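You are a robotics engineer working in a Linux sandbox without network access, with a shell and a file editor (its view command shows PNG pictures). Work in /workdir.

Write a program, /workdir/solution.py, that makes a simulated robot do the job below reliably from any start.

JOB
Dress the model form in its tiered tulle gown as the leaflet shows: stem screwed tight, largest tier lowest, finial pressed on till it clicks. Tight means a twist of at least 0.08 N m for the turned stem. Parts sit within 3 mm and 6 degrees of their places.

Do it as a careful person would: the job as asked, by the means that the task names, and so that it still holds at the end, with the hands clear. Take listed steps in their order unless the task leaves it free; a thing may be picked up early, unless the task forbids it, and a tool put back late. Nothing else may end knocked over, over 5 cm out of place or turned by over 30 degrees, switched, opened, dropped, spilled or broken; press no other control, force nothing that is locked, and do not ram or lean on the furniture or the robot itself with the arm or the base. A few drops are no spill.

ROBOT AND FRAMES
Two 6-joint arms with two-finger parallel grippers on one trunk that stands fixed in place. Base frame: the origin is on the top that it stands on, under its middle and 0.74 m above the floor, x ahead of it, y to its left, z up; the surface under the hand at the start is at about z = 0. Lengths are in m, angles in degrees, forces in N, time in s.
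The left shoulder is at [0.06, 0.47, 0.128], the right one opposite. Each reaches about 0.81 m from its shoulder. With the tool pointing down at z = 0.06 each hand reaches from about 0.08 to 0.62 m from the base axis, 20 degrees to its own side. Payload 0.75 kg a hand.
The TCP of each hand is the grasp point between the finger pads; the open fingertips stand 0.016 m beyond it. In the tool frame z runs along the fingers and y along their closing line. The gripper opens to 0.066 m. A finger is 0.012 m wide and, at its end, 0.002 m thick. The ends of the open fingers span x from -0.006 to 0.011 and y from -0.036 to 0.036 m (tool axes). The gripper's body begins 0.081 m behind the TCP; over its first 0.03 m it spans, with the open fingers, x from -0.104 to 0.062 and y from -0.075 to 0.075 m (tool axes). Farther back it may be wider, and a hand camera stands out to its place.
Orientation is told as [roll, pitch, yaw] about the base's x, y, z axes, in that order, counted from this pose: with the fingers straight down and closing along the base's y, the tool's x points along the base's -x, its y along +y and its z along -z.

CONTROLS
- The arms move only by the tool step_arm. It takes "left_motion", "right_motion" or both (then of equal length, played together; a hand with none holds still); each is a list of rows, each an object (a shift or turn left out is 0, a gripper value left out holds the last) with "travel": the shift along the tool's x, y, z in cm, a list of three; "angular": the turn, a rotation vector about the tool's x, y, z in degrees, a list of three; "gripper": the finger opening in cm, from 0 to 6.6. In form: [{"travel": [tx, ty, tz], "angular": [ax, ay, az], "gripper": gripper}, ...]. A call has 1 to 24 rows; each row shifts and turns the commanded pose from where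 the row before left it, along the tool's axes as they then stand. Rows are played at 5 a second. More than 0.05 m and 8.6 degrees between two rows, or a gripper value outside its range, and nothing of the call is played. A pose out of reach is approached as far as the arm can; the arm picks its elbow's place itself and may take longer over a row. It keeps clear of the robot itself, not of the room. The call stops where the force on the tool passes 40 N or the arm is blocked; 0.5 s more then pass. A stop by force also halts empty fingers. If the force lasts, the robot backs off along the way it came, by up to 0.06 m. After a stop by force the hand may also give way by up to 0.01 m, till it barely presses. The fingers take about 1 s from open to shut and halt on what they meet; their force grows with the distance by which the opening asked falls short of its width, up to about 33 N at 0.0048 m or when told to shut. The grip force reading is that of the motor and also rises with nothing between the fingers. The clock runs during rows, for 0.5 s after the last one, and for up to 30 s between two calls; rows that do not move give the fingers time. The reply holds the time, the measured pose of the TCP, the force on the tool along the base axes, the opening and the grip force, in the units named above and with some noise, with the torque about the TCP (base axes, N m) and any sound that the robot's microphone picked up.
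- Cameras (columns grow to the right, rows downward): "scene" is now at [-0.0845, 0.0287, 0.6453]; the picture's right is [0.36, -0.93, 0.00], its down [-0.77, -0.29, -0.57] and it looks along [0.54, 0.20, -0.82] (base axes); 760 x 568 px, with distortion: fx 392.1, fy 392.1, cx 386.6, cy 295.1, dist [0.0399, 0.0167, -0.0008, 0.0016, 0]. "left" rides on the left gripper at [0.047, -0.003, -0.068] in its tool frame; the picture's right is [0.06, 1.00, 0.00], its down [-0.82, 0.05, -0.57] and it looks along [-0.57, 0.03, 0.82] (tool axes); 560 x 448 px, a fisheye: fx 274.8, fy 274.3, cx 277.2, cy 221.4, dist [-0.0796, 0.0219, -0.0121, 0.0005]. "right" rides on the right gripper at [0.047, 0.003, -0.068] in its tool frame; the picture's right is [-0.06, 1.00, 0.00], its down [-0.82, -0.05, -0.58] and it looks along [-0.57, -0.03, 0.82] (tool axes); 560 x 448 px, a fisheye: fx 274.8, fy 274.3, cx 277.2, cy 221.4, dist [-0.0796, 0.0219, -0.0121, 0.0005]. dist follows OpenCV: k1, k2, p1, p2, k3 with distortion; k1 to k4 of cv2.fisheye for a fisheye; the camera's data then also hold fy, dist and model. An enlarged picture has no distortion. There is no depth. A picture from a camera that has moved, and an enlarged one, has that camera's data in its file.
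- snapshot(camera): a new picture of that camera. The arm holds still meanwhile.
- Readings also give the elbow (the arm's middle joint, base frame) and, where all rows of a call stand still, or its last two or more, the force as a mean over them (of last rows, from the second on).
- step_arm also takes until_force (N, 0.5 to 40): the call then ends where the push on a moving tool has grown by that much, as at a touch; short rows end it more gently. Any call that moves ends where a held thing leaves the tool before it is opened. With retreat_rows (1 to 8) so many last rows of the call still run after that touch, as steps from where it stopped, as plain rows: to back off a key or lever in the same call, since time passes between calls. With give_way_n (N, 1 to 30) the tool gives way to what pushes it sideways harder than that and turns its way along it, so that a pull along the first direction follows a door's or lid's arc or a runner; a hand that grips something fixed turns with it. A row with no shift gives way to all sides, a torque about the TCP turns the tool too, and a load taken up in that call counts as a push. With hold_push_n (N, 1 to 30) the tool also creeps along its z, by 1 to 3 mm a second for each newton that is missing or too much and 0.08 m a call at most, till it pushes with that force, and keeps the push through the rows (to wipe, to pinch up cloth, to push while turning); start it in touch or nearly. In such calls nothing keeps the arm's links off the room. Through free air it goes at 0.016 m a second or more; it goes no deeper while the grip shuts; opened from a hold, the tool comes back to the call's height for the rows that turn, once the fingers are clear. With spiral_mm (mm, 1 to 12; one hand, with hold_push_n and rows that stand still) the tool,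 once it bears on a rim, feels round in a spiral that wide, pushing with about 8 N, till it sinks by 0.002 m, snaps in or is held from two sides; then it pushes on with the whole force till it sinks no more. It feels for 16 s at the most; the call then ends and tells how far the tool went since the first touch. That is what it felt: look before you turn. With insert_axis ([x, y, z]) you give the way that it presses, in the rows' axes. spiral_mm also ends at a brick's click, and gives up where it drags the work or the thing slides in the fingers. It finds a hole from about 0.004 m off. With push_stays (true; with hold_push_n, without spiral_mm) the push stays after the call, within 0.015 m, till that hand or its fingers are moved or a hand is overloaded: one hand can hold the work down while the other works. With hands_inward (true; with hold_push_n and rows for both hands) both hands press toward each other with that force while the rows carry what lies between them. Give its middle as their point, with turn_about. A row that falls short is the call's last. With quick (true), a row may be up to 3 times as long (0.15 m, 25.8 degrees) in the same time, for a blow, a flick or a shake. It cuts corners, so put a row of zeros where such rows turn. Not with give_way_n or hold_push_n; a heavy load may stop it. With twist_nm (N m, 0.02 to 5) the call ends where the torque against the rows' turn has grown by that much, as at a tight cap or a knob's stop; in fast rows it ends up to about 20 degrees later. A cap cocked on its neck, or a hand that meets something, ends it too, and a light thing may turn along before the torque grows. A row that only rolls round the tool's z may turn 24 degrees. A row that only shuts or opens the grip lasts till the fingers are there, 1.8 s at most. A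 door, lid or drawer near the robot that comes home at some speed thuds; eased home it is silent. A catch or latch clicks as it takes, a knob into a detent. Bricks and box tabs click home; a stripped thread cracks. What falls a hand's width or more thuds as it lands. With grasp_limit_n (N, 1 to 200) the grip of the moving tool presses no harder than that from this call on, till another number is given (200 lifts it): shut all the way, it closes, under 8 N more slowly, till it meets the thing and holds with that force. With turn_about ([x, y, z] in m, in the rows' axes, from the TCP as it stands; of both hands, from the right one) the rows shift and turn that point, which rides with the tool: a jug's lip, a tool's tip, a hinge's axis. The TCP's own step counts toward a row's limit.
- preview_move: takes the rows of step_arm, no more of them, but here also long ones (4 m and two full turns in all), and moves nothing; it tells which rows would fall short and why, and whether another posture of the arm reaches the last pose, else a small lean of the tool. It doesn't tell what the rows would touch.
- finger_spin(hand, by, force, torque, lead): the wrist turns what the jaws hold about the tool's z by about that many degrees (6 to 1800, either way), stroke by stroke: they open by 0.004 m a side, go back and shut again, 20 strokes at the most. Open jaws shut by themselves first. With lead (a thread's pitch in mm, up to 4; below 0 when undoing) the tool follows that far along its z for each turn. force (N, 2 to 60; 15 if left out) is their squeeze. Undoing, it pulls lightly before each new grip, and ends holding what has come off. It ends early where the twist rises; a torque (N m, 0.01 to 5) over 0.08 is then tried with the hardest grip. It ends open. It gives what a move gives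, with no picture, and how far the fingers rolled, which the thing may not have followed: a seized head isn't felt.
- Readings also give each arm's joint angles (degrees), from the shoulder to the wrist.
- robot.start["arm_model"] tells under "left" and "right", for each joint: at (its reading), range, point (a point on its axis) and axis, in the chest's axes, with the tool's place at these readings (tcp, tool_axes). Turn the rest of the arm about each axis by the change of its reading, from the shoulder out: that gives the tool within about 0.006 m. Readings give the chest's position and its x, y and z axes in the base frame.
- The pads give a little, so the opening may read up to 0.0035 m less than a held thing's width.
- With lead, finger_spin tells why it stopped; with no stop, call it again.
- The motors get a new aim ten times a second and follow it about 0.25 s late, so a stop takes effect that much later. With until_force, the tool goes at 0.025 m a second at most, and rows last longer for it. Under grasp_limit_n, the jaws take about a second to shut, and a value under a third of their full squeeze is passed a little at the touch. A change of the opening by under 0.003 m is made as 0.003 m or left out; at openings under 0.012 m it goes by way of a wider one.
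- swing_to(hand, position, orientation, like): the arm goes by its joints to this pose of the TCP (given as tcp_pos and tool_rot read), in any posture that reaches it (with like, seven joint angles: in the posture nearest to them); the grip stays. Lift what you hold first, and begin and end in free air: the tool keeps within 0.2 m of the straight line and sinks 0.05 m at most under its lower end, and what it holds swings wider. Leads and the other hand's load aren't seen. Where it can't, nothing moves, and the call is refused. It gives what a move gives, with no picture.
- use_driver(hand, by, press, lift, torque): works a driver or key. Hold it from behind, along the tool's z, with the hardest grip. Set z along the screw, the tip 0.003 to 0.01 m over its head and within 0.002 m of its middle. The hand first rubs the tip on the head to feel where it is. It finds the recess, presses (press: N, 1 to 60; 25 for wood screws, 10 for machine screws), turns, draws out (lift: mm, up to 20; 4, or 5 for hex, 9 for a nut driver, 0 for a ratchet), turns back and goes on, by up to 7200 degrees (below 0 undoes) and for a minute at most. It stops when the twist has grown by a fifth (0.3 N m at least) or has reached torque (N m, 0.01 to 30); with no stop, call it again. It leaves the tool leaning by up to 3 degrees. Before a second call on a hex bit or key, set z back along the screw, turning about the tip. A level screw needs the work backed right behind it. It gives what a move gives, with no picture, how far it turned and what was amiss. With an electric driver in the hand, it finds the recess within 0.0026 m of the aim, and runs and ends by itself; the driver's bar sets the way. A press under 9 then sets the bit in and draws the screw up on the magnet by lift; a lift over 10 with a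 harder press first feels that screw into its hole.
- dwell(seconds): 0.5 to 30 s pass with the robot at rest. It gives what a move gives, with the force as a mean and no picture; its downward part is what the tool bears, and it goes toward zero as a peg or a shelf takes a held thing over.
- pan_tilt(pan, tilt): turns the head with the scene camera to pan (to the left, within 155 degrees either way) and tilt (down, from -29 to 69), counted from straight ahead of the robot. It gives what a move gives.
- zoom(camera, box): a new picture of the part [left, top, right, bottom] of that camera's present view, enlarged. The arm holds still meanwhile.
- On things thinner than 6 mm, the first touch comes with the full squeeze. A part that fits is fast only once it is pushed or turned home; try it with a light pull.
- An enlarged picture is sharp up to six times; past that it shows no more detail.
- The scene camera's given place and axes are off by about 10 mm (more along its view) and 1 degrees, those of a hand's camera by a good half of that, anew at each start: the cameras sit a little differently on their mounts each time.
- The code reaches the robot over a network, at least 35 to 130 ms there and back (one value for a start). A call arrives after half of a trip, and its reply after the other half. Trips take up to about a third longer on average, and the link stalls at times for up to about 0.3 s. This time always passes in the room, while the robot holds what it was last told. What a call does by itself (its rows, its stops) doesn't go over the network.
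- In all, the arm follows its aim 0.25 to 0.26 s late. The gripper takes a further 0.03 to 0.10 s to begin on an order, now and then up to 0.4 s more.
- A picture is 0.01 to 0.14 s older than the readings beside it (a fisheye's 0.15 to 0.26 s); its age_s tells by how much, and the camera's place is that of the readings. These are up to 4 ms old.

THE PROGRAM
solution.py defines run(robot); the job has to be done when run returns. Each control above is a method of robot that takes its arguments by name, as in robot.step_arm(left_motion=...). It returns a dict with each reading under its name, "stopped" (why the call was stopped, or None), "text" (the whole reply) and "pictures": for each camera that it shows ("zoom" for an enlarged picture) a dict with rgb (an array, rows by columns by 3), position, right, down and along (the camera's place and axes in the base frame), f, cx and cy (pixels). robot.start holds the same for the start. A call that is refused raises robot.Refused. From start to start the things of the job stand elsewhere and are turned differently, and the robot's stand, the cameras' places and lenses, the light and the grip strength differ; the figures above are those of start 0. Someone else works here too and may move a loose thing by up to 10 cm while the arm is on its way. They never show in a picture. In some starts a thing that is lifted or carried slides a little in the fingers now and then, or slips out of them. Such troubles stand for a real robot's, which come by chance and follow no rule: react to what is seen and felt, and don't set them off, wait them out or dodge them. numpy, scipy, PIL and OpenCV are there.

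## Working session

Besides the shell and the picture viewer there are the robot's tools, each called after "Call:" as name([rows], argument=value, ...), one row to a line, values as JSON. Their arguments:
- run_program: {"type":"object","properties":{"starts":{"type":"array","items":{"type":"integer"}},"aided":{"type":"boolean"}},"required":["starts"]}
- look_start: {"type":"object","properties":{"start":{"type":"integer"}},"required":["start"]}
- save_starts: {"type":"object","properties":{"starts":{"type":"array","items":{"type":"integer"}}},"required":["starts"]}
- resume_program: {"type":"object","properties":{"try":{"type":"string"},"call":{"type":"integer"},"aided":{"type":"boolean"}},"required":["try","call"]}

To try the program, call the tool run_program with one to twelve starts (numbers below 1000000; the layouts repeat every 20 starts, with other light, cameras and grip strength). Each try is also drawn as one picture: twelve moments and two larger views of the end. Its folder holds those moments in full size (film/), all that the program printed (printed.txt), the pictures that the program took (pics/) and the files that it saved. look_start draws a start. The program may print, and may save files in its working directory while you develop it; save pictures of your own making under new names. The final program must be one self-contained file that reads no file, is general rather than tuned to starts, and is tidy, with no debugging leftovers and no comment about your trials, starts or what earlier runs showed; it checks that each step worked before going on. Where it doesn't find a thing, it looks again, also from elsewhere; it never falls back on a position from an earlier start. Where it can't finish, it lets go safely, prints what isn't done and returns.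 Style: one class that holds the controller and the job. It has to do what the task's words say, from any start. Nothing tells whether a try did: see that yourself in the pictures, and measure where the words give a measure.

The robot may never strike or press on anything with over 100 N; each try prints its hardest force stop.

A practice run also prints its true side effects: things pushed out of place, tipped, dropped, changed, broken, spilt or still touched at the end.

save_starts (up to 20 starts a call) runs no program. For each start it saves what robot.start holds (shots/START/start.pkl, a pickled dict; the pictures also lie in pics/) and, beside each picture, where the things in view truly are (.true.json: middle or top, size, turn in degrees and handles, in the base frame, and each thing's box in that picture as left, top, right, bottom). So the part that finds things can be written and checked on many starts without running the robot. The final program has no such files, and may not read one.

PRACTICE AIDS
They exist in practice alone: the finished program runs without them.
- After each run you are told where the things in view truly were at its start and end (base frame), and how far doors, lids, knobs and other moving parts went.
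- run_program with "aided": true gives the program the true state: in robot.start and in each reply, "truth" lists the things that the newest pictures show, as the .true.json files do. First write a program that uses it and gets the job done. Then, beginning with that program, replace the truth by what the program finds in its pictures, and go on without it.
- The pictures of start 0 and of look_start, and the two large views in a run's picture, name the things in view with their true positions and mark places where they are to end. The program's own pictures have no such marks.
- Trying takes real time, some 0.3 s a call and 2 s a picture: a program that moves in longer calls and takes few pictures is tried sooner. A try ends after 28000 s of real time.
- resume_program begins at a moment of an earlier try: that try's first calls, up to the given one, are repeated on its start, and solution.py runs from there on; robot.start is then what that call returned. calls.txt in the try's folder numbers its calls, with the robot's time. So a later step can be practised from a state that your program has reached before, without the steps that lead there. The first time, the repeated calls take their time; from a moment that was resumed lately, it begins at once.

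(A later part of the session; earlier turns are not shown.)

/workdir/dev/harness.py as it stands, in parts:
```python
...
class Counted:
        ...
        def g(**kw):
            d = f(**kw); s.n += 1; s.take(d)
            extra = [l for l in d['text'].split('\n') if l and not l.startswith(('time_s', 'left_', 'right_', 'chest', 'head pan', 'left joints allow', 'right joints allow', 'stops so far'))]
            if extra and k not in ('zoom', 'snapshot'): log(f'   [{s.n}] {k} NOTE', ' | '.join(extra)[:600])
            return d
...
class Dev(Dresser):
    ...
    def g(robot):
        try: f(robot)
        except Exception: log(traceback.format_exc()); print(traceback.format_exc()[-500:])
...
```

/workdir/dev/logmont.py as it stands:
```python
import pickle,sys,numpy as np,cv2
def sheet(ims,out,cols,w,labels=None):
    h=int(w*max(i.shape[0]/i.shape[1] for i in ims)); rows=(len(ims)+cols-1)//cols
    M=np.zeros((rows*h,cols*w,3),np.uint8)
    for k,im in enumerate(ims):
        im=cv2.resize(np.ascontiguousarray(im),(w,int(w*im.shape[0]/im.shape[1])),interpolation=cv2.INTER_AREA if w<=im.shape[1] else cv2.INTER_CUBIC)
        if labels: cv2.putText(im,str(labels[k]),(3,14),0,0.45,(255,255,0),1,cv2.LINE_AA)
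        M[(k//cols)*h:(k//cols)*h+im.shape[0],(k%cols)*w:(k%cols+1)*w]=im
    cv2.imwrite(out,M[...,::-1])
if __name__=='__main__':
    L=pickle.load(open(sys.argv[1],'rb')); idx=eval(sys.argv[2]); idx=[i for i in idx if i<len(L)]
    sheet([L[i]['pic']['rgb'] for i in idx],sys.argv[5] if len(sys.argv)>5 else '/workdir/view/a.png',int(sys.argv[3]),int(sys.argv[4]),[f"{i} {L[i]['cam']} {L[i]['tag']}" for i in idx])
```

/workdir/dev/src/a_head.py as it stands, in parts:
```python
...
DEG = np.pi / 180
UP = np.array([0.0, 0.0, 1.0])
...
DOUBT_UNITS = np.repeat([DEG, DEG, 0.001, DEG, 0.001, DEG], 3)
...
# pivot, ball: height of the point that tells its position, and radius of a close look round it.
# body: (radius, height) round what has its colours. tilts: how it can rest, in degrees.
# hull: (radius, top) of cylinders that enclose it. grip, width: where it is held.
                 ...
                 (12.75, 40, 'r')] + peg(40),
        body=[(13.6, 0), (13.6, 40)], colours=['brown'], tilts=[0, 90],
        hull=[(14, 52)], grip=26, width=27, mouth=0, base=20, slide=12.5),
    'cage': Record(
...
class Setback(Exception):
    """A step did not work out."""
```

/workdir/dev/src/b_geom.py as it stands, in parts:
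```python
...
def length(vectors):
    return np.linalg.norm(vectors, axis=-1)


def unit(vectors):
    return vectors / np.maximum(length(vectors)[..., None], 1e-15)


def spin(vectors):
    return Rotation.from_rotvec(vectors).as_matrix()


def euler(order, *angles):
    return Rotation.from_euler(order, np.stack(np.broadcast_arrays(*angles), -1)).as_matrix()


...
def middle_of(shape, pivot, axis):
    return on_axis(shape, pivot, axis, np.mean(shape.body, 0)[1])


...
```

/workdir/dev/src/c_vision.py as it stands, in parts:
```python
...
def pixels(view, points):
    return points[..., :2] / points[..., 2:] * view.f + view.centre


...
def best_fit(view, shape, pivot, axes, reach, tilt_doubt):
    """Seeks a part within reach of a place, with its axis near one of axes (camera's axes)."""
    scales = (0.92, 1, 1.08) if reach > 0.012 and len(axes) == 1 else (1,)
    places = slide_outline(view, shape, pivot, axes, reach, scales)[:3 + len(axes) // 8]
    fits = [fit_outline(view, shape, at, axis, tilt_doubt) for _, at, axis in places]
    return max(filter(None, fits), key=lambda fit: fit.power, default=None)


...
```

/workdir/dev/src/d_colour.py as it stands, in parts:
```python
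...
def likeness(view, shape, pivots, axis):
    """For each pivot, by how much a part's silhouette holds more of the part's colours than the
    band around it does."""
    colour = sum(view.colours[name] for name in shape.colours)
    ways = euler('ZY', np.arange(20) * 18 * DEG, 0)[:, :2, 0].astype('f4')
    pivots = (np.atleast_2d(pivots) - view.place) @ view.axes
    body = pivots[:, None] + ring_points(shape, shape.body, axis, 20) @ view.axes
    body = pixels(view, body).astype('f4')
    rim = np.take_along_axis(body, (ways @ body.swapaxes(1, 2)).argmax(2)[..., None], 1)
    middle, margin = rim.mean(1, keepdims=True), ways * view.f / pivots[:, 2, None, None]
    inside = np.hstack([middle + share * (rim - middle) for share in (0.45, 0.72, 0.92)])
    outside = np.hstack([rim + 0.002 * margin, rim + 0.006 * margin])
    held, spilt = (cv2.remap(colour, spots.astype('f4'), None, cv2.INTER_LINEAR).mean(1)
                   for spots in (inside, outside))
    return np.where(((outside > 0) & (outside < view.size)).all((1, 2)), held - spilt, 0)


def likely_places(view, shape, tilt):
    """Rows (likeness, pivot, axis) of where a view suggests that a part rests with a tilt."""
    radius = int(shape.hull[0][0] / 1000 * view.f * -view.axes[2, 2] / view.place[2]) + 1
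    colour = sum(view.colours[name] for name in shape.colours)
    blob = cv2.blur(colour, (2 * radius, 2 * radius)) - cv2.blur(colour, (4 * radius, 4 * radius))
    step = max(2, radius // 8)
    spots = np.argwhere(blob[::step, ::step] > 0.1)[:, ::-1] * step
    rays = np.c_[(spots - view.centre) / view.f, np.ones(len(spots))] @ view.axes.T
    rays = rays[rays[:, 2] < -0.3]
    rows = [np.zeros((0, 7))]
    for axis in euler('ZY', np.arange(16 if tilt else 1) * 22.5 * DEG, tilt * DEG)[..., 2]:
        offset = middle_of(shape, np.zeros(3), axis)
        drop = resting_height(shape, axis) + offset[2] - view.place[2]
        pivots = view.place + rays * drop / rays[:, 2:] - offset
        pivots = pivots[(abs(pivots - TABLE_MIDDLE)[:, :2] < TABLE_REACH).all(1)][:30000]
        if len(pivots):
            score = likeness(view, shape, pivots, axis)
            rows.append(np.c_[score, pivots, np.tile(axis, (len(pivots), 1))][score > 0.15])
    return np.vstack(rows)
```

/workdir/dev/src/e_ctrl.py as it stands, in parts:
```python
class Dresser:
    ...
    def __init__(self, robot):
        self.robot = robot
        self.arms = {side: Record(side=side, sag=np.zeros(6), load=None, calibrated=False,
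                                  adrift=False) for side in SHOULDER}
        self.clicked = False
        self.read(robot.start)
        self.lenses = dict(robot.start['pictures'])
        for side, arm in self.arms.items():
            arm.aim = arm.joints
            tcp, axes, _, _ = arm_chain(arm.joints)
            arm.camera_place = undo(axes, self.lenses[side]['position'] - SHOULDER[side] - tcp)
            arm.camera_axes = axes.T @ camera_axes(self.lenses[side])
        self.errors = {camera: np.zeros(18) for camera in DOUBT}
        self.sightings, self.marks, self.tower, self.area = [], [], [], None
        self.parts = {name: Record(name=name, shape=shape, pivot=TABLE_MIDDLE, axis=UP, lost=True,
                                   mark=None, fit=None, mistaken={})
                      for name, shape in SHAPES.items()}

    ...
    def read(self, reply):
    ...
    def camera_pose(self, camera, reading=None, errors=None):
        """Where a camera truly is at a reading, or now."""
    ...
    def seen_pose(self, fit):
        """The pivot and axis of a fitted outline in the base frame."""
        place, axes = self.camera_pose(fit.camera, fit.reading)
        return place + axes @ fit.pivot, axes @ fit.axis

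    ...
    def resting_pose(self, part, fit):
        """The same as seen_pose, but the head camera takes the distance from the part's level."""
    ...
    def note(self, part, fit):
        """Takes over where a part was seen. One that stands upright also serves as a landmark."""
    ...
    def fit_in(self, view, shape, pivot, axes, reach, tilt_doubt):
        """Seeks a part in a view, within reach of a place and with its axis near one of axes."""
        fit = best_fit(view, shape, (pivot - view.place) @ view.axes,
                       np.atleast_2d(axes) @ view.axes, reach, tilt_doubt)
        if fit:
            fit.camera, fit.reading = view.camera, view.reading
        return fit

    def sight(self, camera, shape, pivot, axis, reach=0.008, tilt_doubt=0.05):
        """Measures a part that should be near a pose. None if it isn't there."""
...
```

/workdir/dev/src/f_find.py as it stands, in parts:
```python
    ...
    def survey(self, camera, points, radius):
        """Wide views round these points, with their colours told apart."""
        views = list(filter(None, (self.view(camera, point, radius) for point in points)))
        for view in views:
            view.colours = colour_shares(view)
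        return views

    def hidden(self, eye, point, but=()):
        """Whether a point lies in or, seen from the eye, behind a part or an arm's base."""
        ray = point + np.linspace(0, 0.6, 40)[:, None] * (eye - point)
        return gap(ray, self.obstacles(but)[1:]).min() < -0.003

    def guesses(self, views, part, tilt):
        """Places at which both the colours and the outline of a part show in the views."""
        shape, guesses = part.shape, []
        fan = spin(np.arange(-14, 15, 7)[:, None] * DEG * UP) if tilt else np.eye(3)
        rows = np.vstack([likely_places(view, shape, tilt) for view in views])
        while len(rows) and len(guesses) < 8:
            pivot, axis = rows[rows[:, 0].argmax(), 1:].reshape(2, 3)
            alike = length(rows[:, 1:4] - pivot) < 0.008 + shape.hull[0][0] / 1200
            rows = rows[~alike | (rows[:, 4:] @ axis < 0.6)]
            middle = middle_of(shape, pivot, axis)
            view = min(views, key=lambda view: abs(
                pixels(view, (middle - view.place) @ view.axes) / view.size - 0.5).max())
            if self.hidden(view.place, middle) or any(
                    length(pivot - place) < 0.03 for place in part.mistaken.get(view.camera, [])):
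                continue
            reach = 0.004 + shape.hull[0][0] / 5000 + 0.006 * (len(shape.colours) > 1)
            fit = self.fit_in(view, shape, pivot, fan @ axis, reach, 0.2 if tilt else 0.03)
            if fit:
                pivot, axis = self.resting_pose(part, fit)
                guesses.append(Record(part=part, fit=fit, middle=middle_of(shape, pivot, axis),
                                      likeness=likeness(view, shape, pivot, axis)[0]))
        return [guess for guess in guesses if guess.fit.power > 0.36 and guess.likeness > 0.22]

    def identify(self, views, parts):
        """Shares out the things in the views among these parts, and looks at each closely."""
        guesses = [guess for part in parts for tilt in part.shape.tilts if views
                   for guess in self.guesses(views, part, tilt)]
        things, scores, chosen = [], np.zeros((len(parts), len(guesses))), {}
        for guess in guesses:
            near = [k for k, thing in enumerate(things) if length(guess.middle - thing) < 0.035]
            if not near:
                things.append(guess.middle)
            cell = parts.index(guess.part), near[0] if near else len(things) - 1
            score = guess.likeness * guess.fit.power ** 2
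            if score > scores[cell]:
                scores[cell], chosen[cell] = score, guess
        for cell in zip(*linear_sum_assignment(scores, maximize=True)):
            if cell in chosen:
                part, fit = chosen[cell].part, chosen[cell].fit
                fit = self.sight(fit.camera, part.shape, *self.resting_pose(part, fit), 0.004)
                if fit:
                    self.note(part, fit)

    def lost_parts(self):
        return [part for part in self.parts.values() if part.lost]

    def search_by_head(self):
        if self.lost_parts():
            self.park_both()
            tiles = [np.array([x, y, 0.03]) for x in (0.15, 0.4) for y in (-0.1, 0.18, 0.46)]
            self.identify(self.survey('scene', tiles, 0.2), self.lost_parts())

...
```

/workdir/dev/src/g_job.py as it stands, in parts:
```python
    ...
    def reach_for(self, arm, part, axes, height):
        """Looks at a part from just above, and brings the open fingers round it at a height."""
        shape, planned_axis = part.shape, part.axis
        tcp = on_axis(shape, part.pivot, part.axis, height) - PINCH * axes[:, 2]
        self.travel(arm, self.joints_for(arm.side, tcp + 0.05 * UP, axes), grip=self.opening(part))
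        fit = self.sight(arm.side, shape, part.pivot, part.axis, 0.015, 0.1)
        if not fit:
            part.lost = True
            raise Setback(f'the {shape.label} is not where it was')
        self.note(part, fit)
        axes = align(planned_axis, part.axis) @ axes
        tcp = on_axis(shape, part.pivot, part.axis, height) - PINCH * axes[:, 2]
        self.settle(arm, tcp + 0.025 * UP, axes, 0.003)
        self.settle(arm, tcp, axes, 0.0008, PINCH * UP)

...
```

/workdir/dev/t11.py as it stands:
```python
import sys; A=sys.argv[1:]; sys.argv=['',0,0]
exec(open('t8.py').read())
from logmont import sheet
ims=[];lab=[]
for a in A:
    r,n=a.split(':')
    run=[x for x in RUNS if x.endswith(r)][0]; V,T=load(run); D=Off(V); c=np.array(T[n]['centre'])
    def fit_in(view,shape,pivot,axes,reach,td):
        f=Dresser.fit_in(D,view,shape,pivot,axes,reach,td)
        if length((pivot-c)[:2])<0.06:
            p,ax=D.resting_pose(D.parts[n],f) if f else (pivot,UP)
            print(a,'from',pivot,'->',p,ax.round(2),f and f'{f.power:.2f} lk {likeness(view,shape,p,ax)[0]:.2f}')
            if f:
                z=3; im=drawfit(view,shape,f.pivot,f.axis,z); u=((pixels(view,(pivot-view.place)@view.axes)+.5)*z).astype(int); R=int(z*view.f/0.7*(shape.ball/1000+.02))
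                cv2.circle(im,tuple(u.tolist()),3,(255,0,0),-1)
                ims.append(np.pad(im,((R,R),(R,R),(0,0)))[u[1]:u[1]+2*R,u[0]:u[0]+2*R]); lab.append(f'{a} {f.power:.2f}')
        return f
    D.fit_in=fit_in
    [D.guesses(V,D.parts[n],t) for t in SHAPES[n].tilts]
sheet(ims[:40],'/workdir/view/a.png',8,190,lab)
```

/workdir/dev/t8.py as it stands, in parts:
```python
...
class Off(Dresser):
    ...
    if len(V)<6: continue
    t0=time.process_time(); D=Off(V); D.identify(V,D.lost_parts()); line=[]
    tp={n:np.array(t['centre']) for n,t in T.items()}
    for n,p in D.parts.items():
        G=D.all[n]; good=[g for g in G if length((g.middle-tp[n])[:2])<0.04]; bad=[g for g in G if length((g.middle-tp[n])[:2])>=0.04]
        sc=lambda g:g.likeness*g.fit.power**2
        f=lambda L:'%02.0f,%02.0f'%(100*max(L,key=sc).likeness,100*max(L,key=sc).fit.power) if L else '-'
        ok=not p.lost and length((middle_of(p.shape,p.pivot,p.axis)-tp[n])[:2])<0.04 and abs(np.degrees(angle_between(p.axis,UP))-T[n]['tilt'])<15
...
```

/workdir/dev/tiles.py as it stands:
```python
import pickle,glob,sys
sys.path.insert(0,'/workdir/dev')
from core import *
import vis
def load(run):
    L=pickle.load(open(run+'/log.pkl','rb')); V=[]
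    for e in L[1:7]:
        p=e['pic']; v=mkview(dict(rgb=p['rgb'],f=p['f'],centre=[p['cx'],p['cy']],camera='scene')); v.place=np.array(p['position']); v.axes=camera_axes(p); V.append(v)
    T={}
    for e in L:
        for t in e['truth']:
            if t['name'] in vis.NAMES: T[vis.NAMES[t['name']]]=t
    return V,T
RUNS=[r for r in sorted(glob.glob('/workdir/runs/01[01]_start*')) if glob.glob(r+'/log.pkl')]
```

View /workdir/view/a.png

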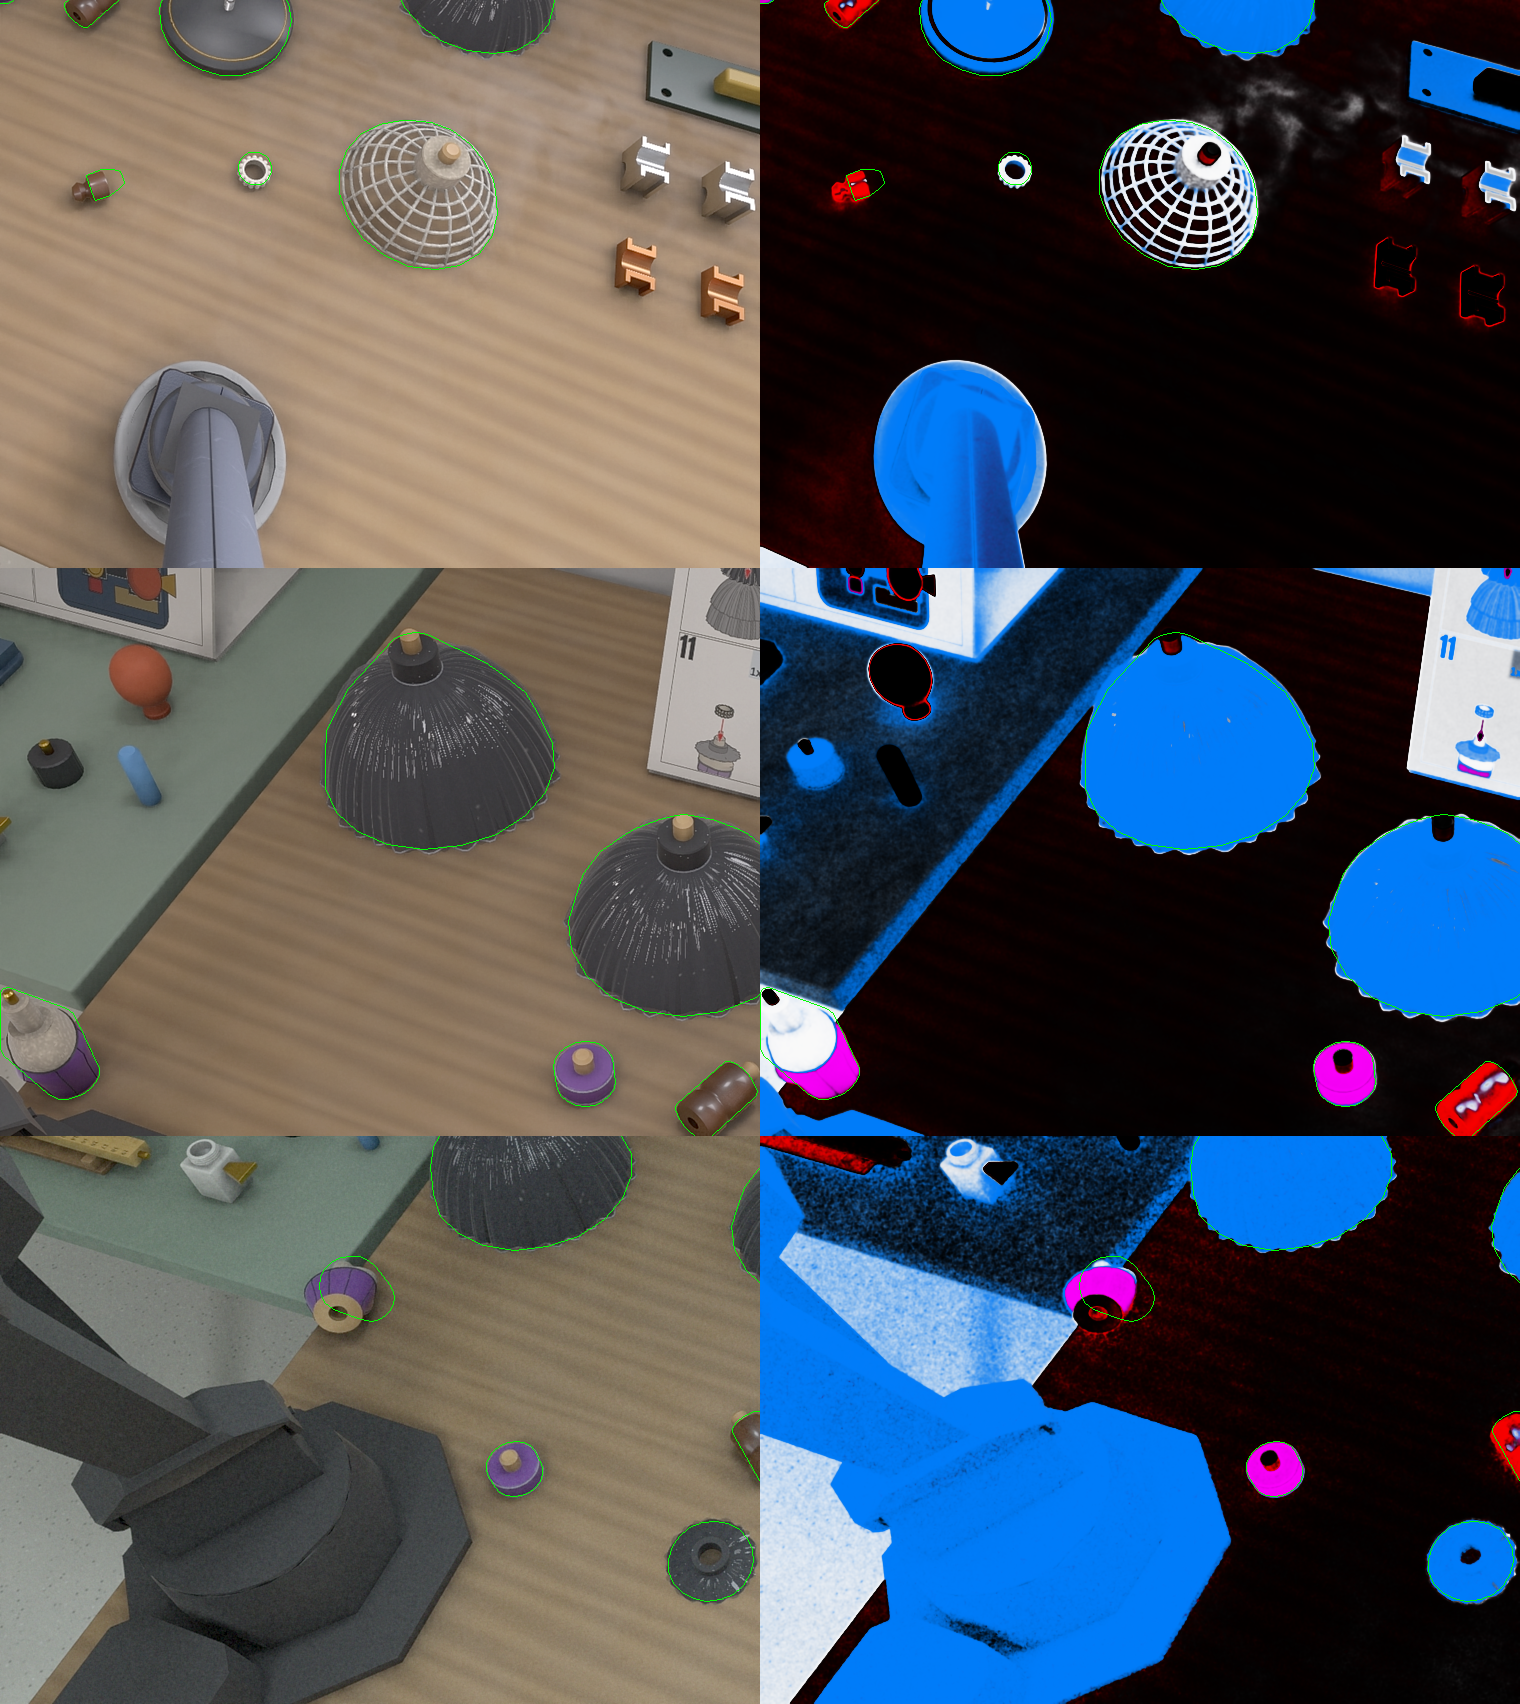

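```bash
cd /workdir/dev; python3 - <<'E'
def sub(f,a,b):
    s=open(f).read(); assert s.count(a)==1,(f,a,s.count(a)); open(f,'w').write(s.replace(a,b))
sub('src/d_colour.py',"""    colour = sum(view.colours[name] for name in shape.colours)
    blob =""","""    colour = view.colours[shape.colours[0]]
    blob =""")
sub('src/d_colour.py',"blob[::step, ::step] > 0.1)","blob[::step, ::step] > 0.1 / len(shape.colours) ** 3)")
sub('src/d_colour.py',"""    ways = euler('ZY', np.arange(20) * 18 * DEG, 0)[:, :2, 0].astype('f4')""","""    colour = cv2.GaussianBlur(colour, (0, 0), shape.hull[0][0] / 25)
    ways = euler('ZY', np.arange(20) * 18 * DEG, 0)[:, :2, 0].astype('f4')""")
sub('src/d_colour.py',"outside = np.hstack([rim + 0.002 * margin, rim + 0.006 * margin])","outside = np.hstack([middle + 1.04 * (rim - middle) + far * margin for far in (0.001, 0.005)])")
sub('src/f_find.py',"""        \"\"\"Shares out the things in the views among these parts, and looks at each closely.\"\"\"
""","""        \"\"\"Shares out the things in the views among these parts, and looks at each closely.\"\"\"
        for view in views:
            view.place, view.axes = self.camera_pose(view.camera, view.reading)
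""")
sub('src/f_find.py',"""            self.identify(self.survey('scene', tiles, 0.2), self.lost_parts())""","""            views = self.survey('scene', tiles, 0.2)
            if not self.sightings:  # the foot's size tells how far the table is
                self.identify(views, [self.parts['foot']])
            self.identify(views, self.lost_parts())""")
sub('t8.py',"D.identify(V,D.lost_parts())","D.identify(V,[D.parts['foot']]); D.identify(V,D.lost_parts())")
sub('t11.py',"D=Off(V);","D=Off(V); D.identify(V,[D.parts['foot']]); D.identify(V,[]);")
E
export OMP_NUM_THREADS=1; (python3 t8.py 0 9 > /tmp/a.txt 2>&1 &  python3 t8.py 9 20 > /tmp/b.txt 2>&1; wait); cat /tmp/a.txt /tmp/b.txt
```

```text
20 7s fo 79,71 st 63,43 ca 45,59 la 78,58/68,55 la 90,56/64,55 me 90,54/23,57 sm 87,55 sa 86,57 bo 75,48 ru 91,64/32,42 ch 39,51/35,43 fi 76,60/27,38
21 7s fo 80,69/69,44 st 78,45 ca 46,53 la 90,57/69,52 la 92,56/66,53 me 90,53/53,51 sm 87,52/29,36 sa 85,53 bo 68,50 ru 92,66/26,39 ch 62,41/38,49 fi 72,49
22 8s fo 84,72 st 66,53 ca 38,52 la 90,61/66,57 la 89,59/61,60 me 88,60/49,58 sm 84,59 sa 84,53 bo 68,61 ru 85,61/27,47 ch 34,48/25,39 fi 79,63/55,39
23 7s fo 78,70/38,36 st 72,44 ca 36,58 la 90,58/67,55 la 88,57/61,55 me 89,55/51,53 sm 87,55 sa 87,53 bo 69,55 ru 90,65 ch 41,47 fi 77,63
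25 7s fo 78,53 st 68,47 ca 41,67 la 82,58/68,57 la 91,58/60,56 me 85,55/50,55 sm 84,55 sa 82,55 bo 68,52 ru 93,69/40,38 ch 67,49/34,37 fi 73,67/45,40
26 7s fo 81,72 st 81,47 ca 45,60 la 89,59/66,55 la 85,58/65,57 me 90,58/50,55 sm 83,55 sa 84,50 bo 65,51 ru 87,56/27,44 ch 69,44 fi 77,50/45,38
27 8s fo 80,66 st 62,55 ca 41,60 la 88,61/72,51 la 93,52/64,53 me 89,56/53,50 sm 88,52/45,38 sa 85,57 bo 72,48 ru 87,57/26,42 ch 55,48 fi 68,62/51,37
28 7s fo 80,69 st 58,57 ca 42,57 la 84,59/71,57 la 90,56/61,56 me 91,54/48,58 sm 84,59 sa 87,44 bo 42,54 ru 88,63 ch 49,55/42,39 fi 72,70/35,37
29 7s fo 76,69/67,39 st 65,60 ca 41,60 la 80,60/72,56 la 92,58/63,60 me 91,58/48,61 sm 85,60 sa 86,50 bo 67,51 ru 88,60/30,41 ch 47,62 fi 73,66
31 8s fo 78,68 st 58,51 ca 43,61 la 84,62/69,57 la 88,57/63,60 me 91,60/39,56 sm 81,58 sa 87,42 bo 73,55/41,37 ru 87,62 ch 61,56 fi 75,63/37,38
32 8s fo 75,73 st 62,56 ca 45,58 la 79,56/68,54 la 89,55/64,59 me 91,58/49,55 sm 84,57 sa 86,56/53,39 bo 52,38/33,38 ru 90,61 ch 40,44 fi 71,61/45,38
33 7s fo 80,71 st!LOST - ca 35,62 la 79,60/70,56 la 92,59/62,54 me 89,54/49,50 sm 86,54 sa 88,53 bo 72,57 ru 83,60/27,38 ch 58,50/23,41 fi 71,75/46,37
34 7s fo 78,69 st 67,60 ca 41,63 la 79,56/73,55 la 92,56/66,54 me 89,56/39,55 sm 85,56 sa 86,49 bo 72,54 ru 88,59/24,40 ch 40,43 fi 77,64/56,41
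35 7s fo 78,63 st 71,52 ca 32,55 la 86,59/62,55 la 84,55/67,54 me -/86,55 sm 82,56 sa 85,51 bo 65,56 ru 90,63/26,45 ch 61,51/35,42 fi 63,61/24,37
36 7s fo 80,67 st 63,60 ca 42,61 la 89,64/69,55 la 89,59/64,60 me 90,58/43,57 sm 85,57 sa 86,56 bo 68,54 ru 86,60/33,42 ch 54,56/25,43 fi 80,62/46,37
38 8s fo 79,72 st 68,47 ca 39,61 la 90,61/66,58 la 86,59/64,62 me 92,65/51,56 sm 85,59 sa 86,57 bo 73,50 ru 89,64/28,44 ch 64,53 fi 80,70/50,40
39 7s fo 76,57 st 70,50 ca 30,52 la -/71,58 la 84,56/67,57 me 84,57/43,53 sm 82,54 sa 86,50 bo 40,57/50,41 ru 84,59 ch 54,40/31,38 fi 79,55/52,37
```

```bash
cd /workdir/dev; sed -i 's/score = guess.likeness \* guess.fit.power \*\* 2/score = (guess.likeness * guess.fit.power) ** 2/' src/f_find.py; python3 t11.py 33:stem 32:bodice 39:bodice 20:choker 23:choker
```

```text
33:stem from [0.094 0.178 0.026] -> [0.093 0.177 0.026] [0. 0. 1.] 0.26 lk 0.37
33:stem from [0.11  0.191 0.026] -> [0.107 0.188 0.026] [0. 0. 1.] 0.34 lk 0.37
33:stem from [0.105 0.194 0.014] -> [0.108 0.191 0.014] [ 0.56  0.83 -0.01] 0.26 lk 0.50
33:stem from [0.1   0.183 0.014] -> [0.098 0.183 0.016] [-0.62 -0.78  0.11] 0.32 lk 0.49
33:stem from [0.096 0.19  0.014] -> [0.094 0.185 0.014] [-0.97  0.26 -0.04] 0.18 lk 0.25
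33:stem from [0.108 0.19  0.014] -> [0.111 0.184 0.015] [0.99 0.09 0.06] 0.24 lk 0.41
33:stem from [0.12  0.187 0.014] -> [0.112 0.192 0.015] [ 0.64 -0.77 -0.07] 0.20 lk 0.27
32:bodice from [0.24  0.548 0.066] -> [0.227 0.547 0.066] [0. 0. 1.] 0.14 lk 0.15
32:bodice from [0.215 0.515 0.066] -> [0.199 0.504 0.066] [0. 0. 1.] 0.25 lk -0.23
32:bodice from [0.243 0.54  0.025] -> [0.245 0.532 0.024] [ 0.9  -0.43  0.1 ] 0.35 lk 0.29
32:bodice from [0.19  0.547 0.025] -> [0.186 0.548 0.026] [-0.99  0.04  0.16] 0.22 lk 0.38
32:bodice from [0.228 0.555 0.025] -> [0.233 0.546 0.032] [-0.8   0.55  0.25] 0.27 lk 0.11
32:bodice from [0.242 0.596 0.025] -> [0.22  0.589 0.027] [-0.31  0.94  0.17] 0.23 lk 0.27
32:bodice from [0.246 0.538 0.025] -> [0.245 0.54  0.024] [ 0.   -1.    0.09] 0.26 lk 0.32
32:bodice from [0.234 0.569 0.011] -> [0.245 0.582 0.009] [ 0.24  0.87 -0.43] 0.38 lk 0.52
32:bodice from [0.192 0.555 0.011] -> [0.188 0.54  0.012] [-0.91  0.23 -0.35] 0.38 lk 0.33
32:bodice from [0.249 0.548 0.011] -> [0.252 0.54  0.01 ] [ 0.37 -0.78 -0.5 ] 0.32 lk 0.27
39:bodice from [0.211 0.539 0.066] -> [0.207 0.545 0.066] [0. 0. 1.] 0.57 lk 0.40
39:bodice from [0.184 0.515 0.066] -> [0.193 0.53  0.066] [0. 0. 1.] 0.24 lk 0.27
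39:bodice from [0.194 0.529 0.025] -> [0.196 0.515 0.027] [-0.49 -0.85  0.17] 0.26 lk 0.44
39:bodice from [0.236 0.571 0.025] -> [0.23  0.584 0.023] [0.48 0.88 0.05] 0.41 lk 0.50
39:bodice from [0.216 0.544 0.025] -> [0.209 0.555 0.025] [ 0.67 -0.74  0.12] 0.26 lk 0.05
39:bodice from [0.19  0.545 0.025] -> [0.195 0.551 0.025] [-0.88  0.45  0.14] 0.31 lk 0.26
39:bodice from [0.236 0.537 0.025] -> [0.245 0.535 0.025] [ 0.94 -0.33  0.12] 0.24 lk 0.13
39:bodice from [0.185 0.574 0.025] -> [0.182 0.591 0.022] [-0.82  0.57 -0.01] 0.28 lk 0.51
39:bodice from [0.222 0.556 0.011] -> [0.222 0.555 0.01 ] [ 0.38 -0.77 -0.52] 0.30 lk 0.25
39:bodice from [0.2   0.543 0.011] -> [0.188 0.534 0.01 ] [-0.69 -0.59 -0.41] 0.31 lk 0.30
39:bodice from [0.182 0.573 0.011] -> [0.167 0.552 0.011] [-0.7   0.61 -0.37] 0.24 lk 0.20
39:bodice from [0.171 0.536 0.011] -> [0.173 0.541 0.01 ] [-0.89 -0.21 -0.4 ] 0.27 lk 0.29
39:bodice from [0.197 0.51  0.011] -> [0.195 0.527 0.011] [-0.6  -0.69 -0.4 ] 0.28 lk 0.31
20:choker from [0.131 0.058 0.004] -> [0.133 0.058 0.004] [0. 0. 1.] 0.51 lk 0.39
23:choker from [0.152 0.05  0.004] -> [0.152 0.051 0.004] [0. 0. 1.] 0.47 lk 0.41
```

View /workdir/view/a.png

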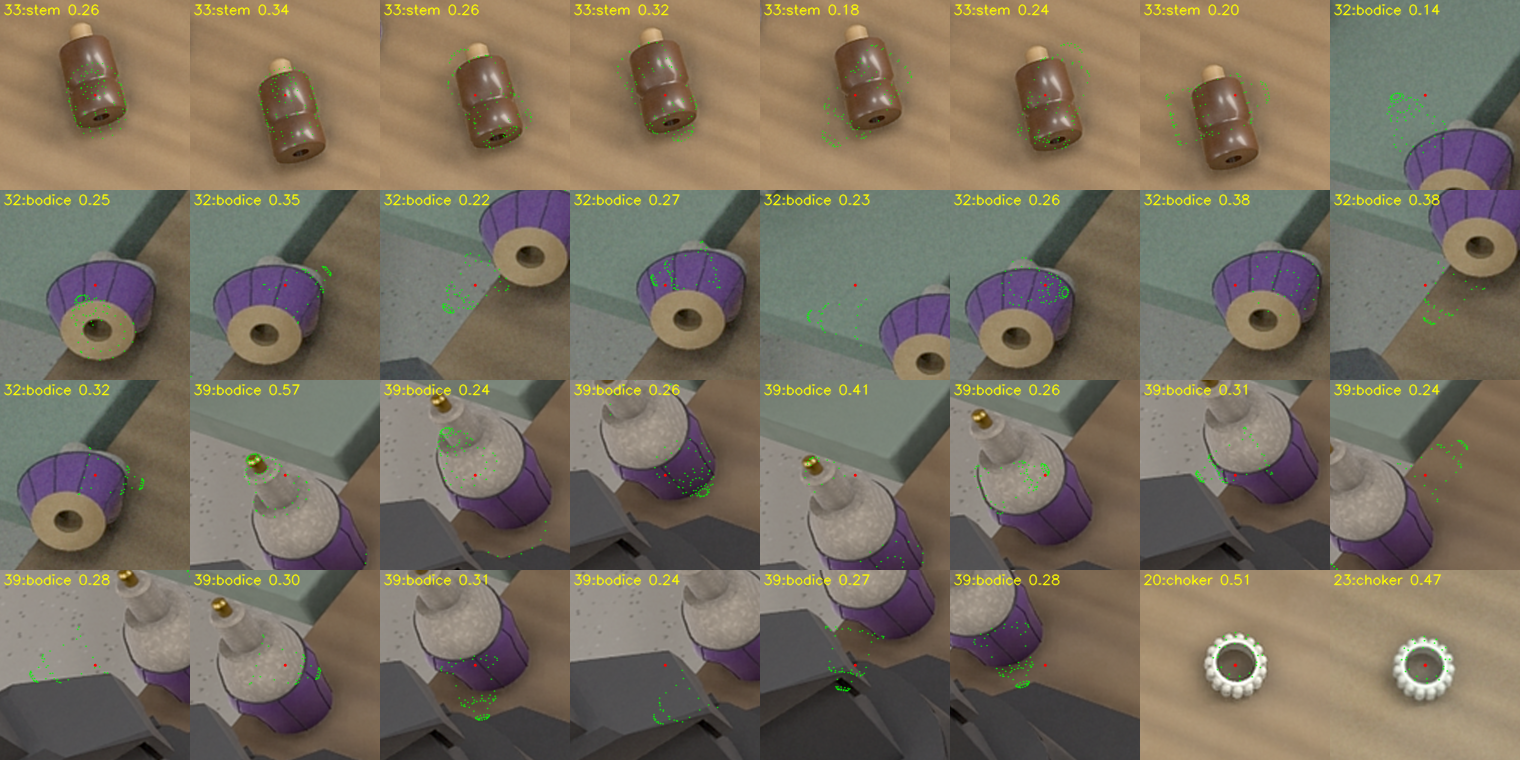

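```bash
cd /workdir/dev; python3 - <<'E'
def sub(f,a,b):
    s=open(f).read(); assert s.count(a)==1,(f,a,s.count(a)); open(f,'w').write(s.replace(a,b))
sub('src/f_find.py',"np.arange(-14, 15, 7)","np.arange(-21, 22, 7)")
sub('src/f_find.py',"len(guesses) < 8:","len(guesses) < (20 if tilt else 8):")
sub('src/f_find.py',"@ axis < 0.6)]","@ axis < 0.85)]")
sub('src/f_find.py',"reach = 0.004 + shape.hull[0][0] / 5000 + 0.006 * (len(shape.colours) > 1)","reach = 0.022 if part.name == 'bodice' else 0.005 + shape.hull[0][0] / 5000")
sub('src/c_vision.py',"[:3 + len(axes) // 8]","[:3 + len(axes) // 4]")
E
export OMP_NUM_THREADS=1; (python3 t8.py 0 9 > /tmp/a.txt 2>&1 &  python3 t8.py 9 20 > /tmp/b.txt 2>&1; wait); cat /tmp/a.txt /tmp/b.txt | sed 's/ la .* sa / .. sa /'
```

```text
20 10s fo 79,71 st 63,43 ca 45,59 .. sa 86,57 bo 75,48 ru 91,64/32,42 ch 39,51/35,43 fi 76,60/27,38
21 10s fo 80,69/69,44 st 78,45 ca 46,53 .. sa 85,53 bo 68,50 ru 92,66/26,39 ch 62,41/38,49 fi 72,49
22 11s fo 84,72 st 66,53 ca 38,52 .. sa 84,53 bo 68,61/22,37 ru 85,61/27,47 ch 34,48 fi 79,63/55,39
23 10s fo 78,70 st 72,44 ca 36,58 .. sa 87,53 bo 68,56 ru 90,65 ch 41,47 fi 78,63
25 10s fo 78,53 st 69,47 ca 41,67 .. sa 82,55 bo 68,52 ru 93,69/40,38 ch 67,49/34,37 fi 73,67/45,40
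26 10s fo 81,72 st 81,47 ca 45,60 .. sa 84,50 bo 65,51 ru 87,56/27,44 ch 69,44 fi 77,50/45,38
27 11s fo 80,66 st 62,55 ca 41,60 .. sa 85,57 bo 72,48 ru 87,57/25,40 ch 55,48 fi 68,62/51,37
28 10s fo 80,69 st 58,57 ca 42,57 .. sa 87,44 bo 42,54 ru 88,63 ch 49,55/42,39 fi 72,70/35,37
29 11s fo 76,69/67,39 st 65,60 ca 41,60 .. sa 86,50 bo 67,51 ru 88,60/30,41 ch 47,62 fi 73,66/27,37
31 11s fo 78,68 st 58,51 ca 43,61 .. sa 87,42 bo 73,56/41,37 ru 87,62 ch 61,56 fi 75,63/37,38
32 10s fo 75,73 st 62,56 ca 45,58 .. sa 86,56/53,39 bo 35,84/33,38 ru 90,61 ch 40,44 fi 71,61/45,38
33 10s fo 80,71 st 65,57 ca 35,62 .. sa 88,53 bo 72,57 ru 83,60/27,38 ch 58,50/23,41 fi 71,75/46,37
34 10s fo 78,69 st 67,60 ca 41,63 .. sa 86,49 bo 72,54 ru 88,59/24,40 ch 40,43 fi 77,64/56,41
35 10s fo 78,63 st 71,52 ca 32,55 .. sa 85,51 bo!WRONG 65,56 ru 90,63/26,45 ch 61,51/35,42 fi 63,61/36,40
36 10s fo 80,67 st 63,60 ca 42,61 .. sa 86,56 bo 68,54/34,43 ru 86,60/33,42 ch 54,56/25,43 fi 80,62/46,37
38 11s fo 79,72 st 68,47 ca 39,61 .. sa 86,57 bo 73,50/27,45 ru 89,64/28,44 ch 64,53 fi 80,70/51,42
39 10s fo 76,57 st 70,50 ca 30,52 .. sa 86,50 bo 40,57/39,42 ru 84,59 ch 54,40/31,38 fi 79,55/52,37
```

```bash
cd /workdir/dev; python3 t11.py 35:bodice | sort -k14 | awk '{print}' | grep -E " 0\.[4-9][0-9] lk"; cat > /tmp/q.py <<'E'
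import sys; sys.argv=['',0,0]
exec(open('t8.py').read())
run=[x for x in RUNS if x.endswith('35')][0]; V,T=load(run); D=Off(V); D.identify(V,[D.parts['foot']]); print(D.errors['scene'][12:]/DOUBT_UNITS[12:]); D.identify(V,D.lost_parts()); print(D.errors['scene'][12:]/DOUBT_UNITS[12:])
for n,p in D.parts.items(): print(n,p.pivot,p.axis,T[n]['centre'],p.fit.power.round(2), D.seen_pose(p.fit))
E
cp /tmp/q.py q.py; python3 q.py
```

```text
35:bodice from [0.252 0.342 0.011] -> [0.251 0.343 0.012] [ 0.67  0.65 -0.36] 0.47 lk 0.78
35:bodice from [0.192 0.313 0.066] -> [0.221 0.318 0.066] [0. 0. 1.] 0.53 lk 0.63
35:bodice from [0.222 0.314 0.066] -> [0.221 0.318 0.066] [0. 0. 1.] 0.56 lk 0.65
[-0.003  0.122  0.332  0.087  0.971 -0.631]
[-0.    -0.471 -1.29  -0.211  0.357 -0.232]
foot [0.319 0.07  0.016] [0. 0. 1.] [0.3, 0.08, 0.017] 0.64 (array([0.32 , 0.07 , 0.014]), array([ 0.011, -0.014,  1.   ]))
stem [0.208 0.167 0.014] [-0.997  0.066 -0.049] [0.191, 0.179, 0.014] 0.53 (array([0.209, 0.168, 0.012]), array([-0.997,  0.066, -0.049]))
cage [ 0.226 -0.106  0.06 ] [0. 0. 1.] [0.207, -0.093, 0.038] 0.57 (array([ 0.225, -0.106,  0.061]), array([-0.011,  0.018,  1.   ]))
largest [0.422 0.445 0.098] [0. 0. 1.] [0.407, 0.452, 0.056] 0.59 (array([0.421, 0.444, 0.099]), array([-0.009,  0.007,  1.   ]))
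large [0.461 0.227 0.078] [0. 0. 1.] [0.442, 0.234, 0.046] 0.56 (array([0.46 , 0.226, 0.08 ]), array([-0.009,  0.01 ,  1.   ]))
medium [ 0.458 -0.092  0.065] [0. 0. 1.] [0.433, -0.08, 0.04] 0.55 (array([ 0.457, -0.092,  0.066]), array([-0.011,  0.009,  1.   ]))
small [0.465 0.069 0.051] [0. 0. 1.] [0.442, 0.079, 0.033] 0.55 (array([0.463, 0.069, 0.053]), array([-0.003,  0.006,  1.   ]))
sash [0.316 0.257 0.014] [0. 0. 1.] [0.299, 0.267, 0.014] 0.53 (array([0.314, 0.256, 0.017]), array([-0.026,  0.007,  1.   ]))
bodice [0.246 0.351 0.012] [ 0.665  0.657 -0.354] [0.203, 0.337, 0.04] 0.47 (array([0.244, 0.349, 0.014]), array([ 0.665,  0.657, -0.354]))
ruff [0.258 0.416 0.007] [0. 0. 1.] [0.244, 0.428, 0.006] 0.63 (array([0.257, 0.415, 0.008]), array([-0.009, -0.008,  1.   ]))
choker [0.336 0.172 0.004] [0. 0. 1.] [0.317, 0.182, 0.004] 0.51 (array([0.336, 0.172, 0.004]), array([0.01 , 0.006, 1.   ]))
finial [0.26  0.202 0.01 ] [0.275 0.961 0.004] [0.243, 0.213, 0.01] 0.6 (array([0.26 , 0.202, 0.01 ]), array([0.275, 0.961, 0.004]))
```

```bash
cd /workdir/dev; python3 - <<'E'
def sub(f,a,b):
    s=open(f).read(); assert s.count(a)==1,(f,a,s.count(a)); open(f,'w').write(s.replace(a,b))
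s=open('src/f_find.py').read()
i=s.index("    def guesses("); j=s.index("    def lost_parts(")
s=s[:i]+'''    def guesses(self, views, part, tilt):
        """Places at which both the colours and the outline of a part show in the views."""
        shape, guesses = part.shape, []
        fan = spin(np.arange(-21, 22, 7)[:, None] * DEG * UP) if tilt else np.eye(3)
        reach = 0.022 if part.name == 'bodice' else 0.005 + shape.hull[0][0] / 5000
        rows = np.vstack([likely_places(view, shape, tilt) for view in views])
        for _ in range(20 if tilt else 8):
            if len(rows) == 0:
                break
            pivot, axis = rows[rows[:, 0].argmax(), 1:].reshape(2, 3)
            alike = length(rows[:, 1:4] - pivot) < 0.008 + shape.hull[0][0] / 1200
            rows = rows[~alike | (rows[:, 4:] @ axis < 0.85)]
            middle = middle_of(shape, pivot, axis)
            view = min(views, key=lambda view: abs(
                pixels(view, (middle - view.place) @ view.axes) / view.size - 0.5).max())
            fit = (not self.hidden(view.place, middle)
                   and self.fit_in(view, shape, pivot, fan @ axis, reach, 0.2 if tilt else 0.03))
            if not fit or fit.power < 0.36:
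                continue
            pivot, axis = self.resting_pose(part, fit)
            like = likeness(view, shape, pivot, axis)[0]
            refuted = any(length(pivot - place) < 0.012 for place in part.refuted)
            if like > 0.22 and not (refuted and view.camera == 'scene'):
                merit = like * fit.power ** 3 * (1 if tilt == shape.tilts[0] else 0.7)
                guesses.append(Record(part=part, fit=fit, likeness=like, merit=merit,
                                      middle=middle_of(shape, pivot, axis)))
        return guesses

    def identify(self, views, parts):
        """Shares out the things in the views among these parts, and looks at each closely."""
        for view in views:
            view.place, view.axes = self.camera_pose(view.camera, view.reading)
        guesses = [guess for part in parts for tilt in part.shape.tilts if views
                   for guess in self.guesses(views, part, tilt)]
        things, scores, chosen = [], np.zeros((len(parts), len(guesses))), {}
        for guess in sorted(guesses, key=lambda guess: -guess.merit):
            near = [k for k, thing in enumerate(things) if length(guess.middle - thing) < 0.035]
            if not near:
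                things.append(guess.middle)
            cell = parts.index(guess.part), near[0] if near else len(things) - 1
            if cell not in chosen:
                scores[cell], chosen[cell] = (guess.likeness * guess.fit.power) ** 2, guess
        for cell in zip(*linear_sum_assignment(scores, maximize=True)):
            if cell in chosen:
                part, fit = chosen[cell].part, chosen[cell].fit
                fit = self.sight(fit.camera, part.shape, *self.resting_pose(part, fit), 0.004)
                if fit:
                    self.note(part, fit)

'''+s[j:]
open('src/f_find.py','w').write(s)
sub('src/e_ctrl.py',"mistaken={}","refuted=[]")
sub('t8.py',"mistaken={}","refuted=[]")
sub('t8.py',"sc=lambda g:g.likeness*g.fit.power**2","sc=lambda g:g.merit")
sub('src/a_head.py',"""colours=['brown'], tilts=[0, 90],
        hull=[(14, 52)]""","""colours=['brown'], tilts=[90, 0],
        hull=[(14, 52)]""")
sub('src/a_head.py',"""colours=['brown'], tilts=[0, 90],
        hull=[(10, 26)]""","""colours=['brown'], tilts=[90, 0],
        hull=[(10, 26)]""")
sub('src/a_head.py',"tilts: how it can rest, in degrees.","tilts: how it can rest, the usual way first.")
sub('src/g_job.py',"""            part.lost = True
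            raise Setback(f'the {shape.label} is not where it was')""","""            part.lost, part.refuted = True, part.refuted[-2:] + [part.pivot]
            raise Setback(f'the {shape.label} is not where it was')""")
E
export OMP_NUM_THREADS=1; (python3 t8.py 0 9 > /tmp/a.txt 2>&1 &  python3 t8.py 9 20 > /tmp/b.txt 2>&1; wait); cat /tmp/a.txt /tmp/b.txt | grep -c . ; grep '!' /tmp/a.txt /tmp/b.txt
```

```text
17
/tmp/b.txt:35 10s fo 78,63 st 71,52 ca 32,55 la 86,59/62,54 la 84,55/67,54 me -/86,55 sm 82,56 sa 85,51 bo!WRONG 65,56 ru 90,63/26,45 ch 61,51/35,42 fi 63,61/36,40
```

```bash
cd /workdir/dev; python3 - <<'E'
def sub(f,a,b):
    s=open(f).read(); assert s.count(a)==1,(f,a,s.count(a)); open(f,'w').write(s.replace(a,b))
sub('src/f_find.py',"""                merit = like * fit.power ** 3 * (1 if tilt == shape.tilts[0] else 0.7)
                guesses.append(Record(part=part, fit=fit, likeness=like, merit=merit,
                                      middle=middle_of(shape, pivot, axis)))""","""                merit = like ** 2 * fit.power ** 3 * (1 if tilt == shape.tilts[0] else 0.6)
                guesses.append(Record(part=part, fit=fit, merit=merit,
                                      offset=middle_of(shape, pivot, axis) - view.place))""")
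sub('src/f_find.py',"""            near = [k for k, thing in enumerate(things) if length(guess.middle - thing) < 0.035]
            if not near:
                things.append(guess.middle)""","""            near = [k for k, ray in enumerate(things) if length(np.cross(ray, guess.offset)) < 0.03]
            if not near:
                things.append(unit(guess.offset))""")
sub('src/f_find.py',"(guess.likeness * guess.fit.power) ** 2, guess","guess.merit, guess")
s=open('t8.py').read()
s=s.replace("g.middle","(g.offset+V[0].place)").replace("100*max(L,key=sc).likeness","1000*max(L,key=sc).merit"); open('t8.py','w').write(s)
E
export OMP_NUM_THREADS=1; (python3 t8.py 0 9 > /tmp/a.txt 2>&1 &  python3 t8.py 9 20 > /tmp/b.txt 2>&1; wait); cat /tmp/a.txt /tmp/b.txt | grep -c . ; grep '!' /tmp/a.txt /tmp/b.txt; tail -3 /tmp/b.txt
```

```text
17
36 10s fo 197,67 st 83,60 ca 39,61 la 209,64/81,55 la 162,59/88,60 me 159,58/34,57 sm 132,57 sa 130,56 bo 74,54/05,43 ru 161,60/08,42 ch 50,56/05,43 fi 151,62/11,37
38 11s fo 232,72 st 47,47 ca 35,61 la 185,61/82,58 la 151,59/96,62 me 234,65/45,56 sm 147,59 sa 136,57 bo 69,50/04,45 ru 214,64 ch 60,53 fi 217,70/20,42
39 10s fo 104,57 st 60,50 ca 13,52 la -/96,58 la 126,56/83,57 me 129,57/28,53 sm 104,54 sa 92,50 bo 29,57/07,42 ru 148,59 ch 18,40/05,38 fi 106,55/14,37
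```

```bash
cd /workdir; ls runs/028_start0 runs/028_start0/film | head -40; cat dev/x11.py | head -30; sed -n '/^NAMES/,/^def /p' dev/vis.py | head; ls dev/t[4-6].py; du -sh runs; df -h /workdir | tail -1
```

```text
runs/028_start0:
calls.txt
dev.log
film
film.png
fits
pics
printed.txt
solution.py

runs/028_start0/film:
00_652s.png
01_652s.png
02_686s.png
03_686s.png
04_686s.png
05_686s.png
06_723s.png
07_723s.png
08_723s.png
09_723s.png
10_735s.png
11_735s.png
@guard
def run(robot):
    D = Dev(robot, '/workdir/runs/027_start0/state_614.pkl')
    arm = D.arms['left']; part = arm.load.part; below = D.tower[-1]; home = D.place_on(part, below)
    D.squeeze(arm, 0); state(D, arm, 'squeezed', home)
    tcp, axes = D.tool_pose('left')
    for i in range(12):
        z = D.tool_pose('left')[0][2]
        r = D.follow(arm, D.line(arm, np.r_[tcp[:2], z - 0.002], axes), rest=2)
        state(D, arm, 'press', home)
        if 'click' in r['text'] or r['left_mean force'][2] > 32: break
    D.say(r['text'])
    D.check_load(arm); state(D, arm, 'seen', home); D.say(D.robot.truth['finial'])
NAMES={'model form foot':'foot','turned stem':'stem','hoop cage':'cage','largest tulle tier':'largest','large tulle tier':'large','medium tulle tier':'medium','small tulle tier':'small','satin sash':'sash','model bodice':'bodice','neck ruff':'ruff','pearl choker':'choker','neck finial':'finial'}
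HEIGHT=dict(foot=33,stem=52,cage=76,largest=112,large=92,medium=79,small=65,sash=28,bodice=80,ruff=11,choker=8,finial=26)
def true_pose(t):
dev/t4.py
dev/t5.py
dev/t6.py
1.4G	runs
/dev/vda        252G  3.1G   79G   4% /
```

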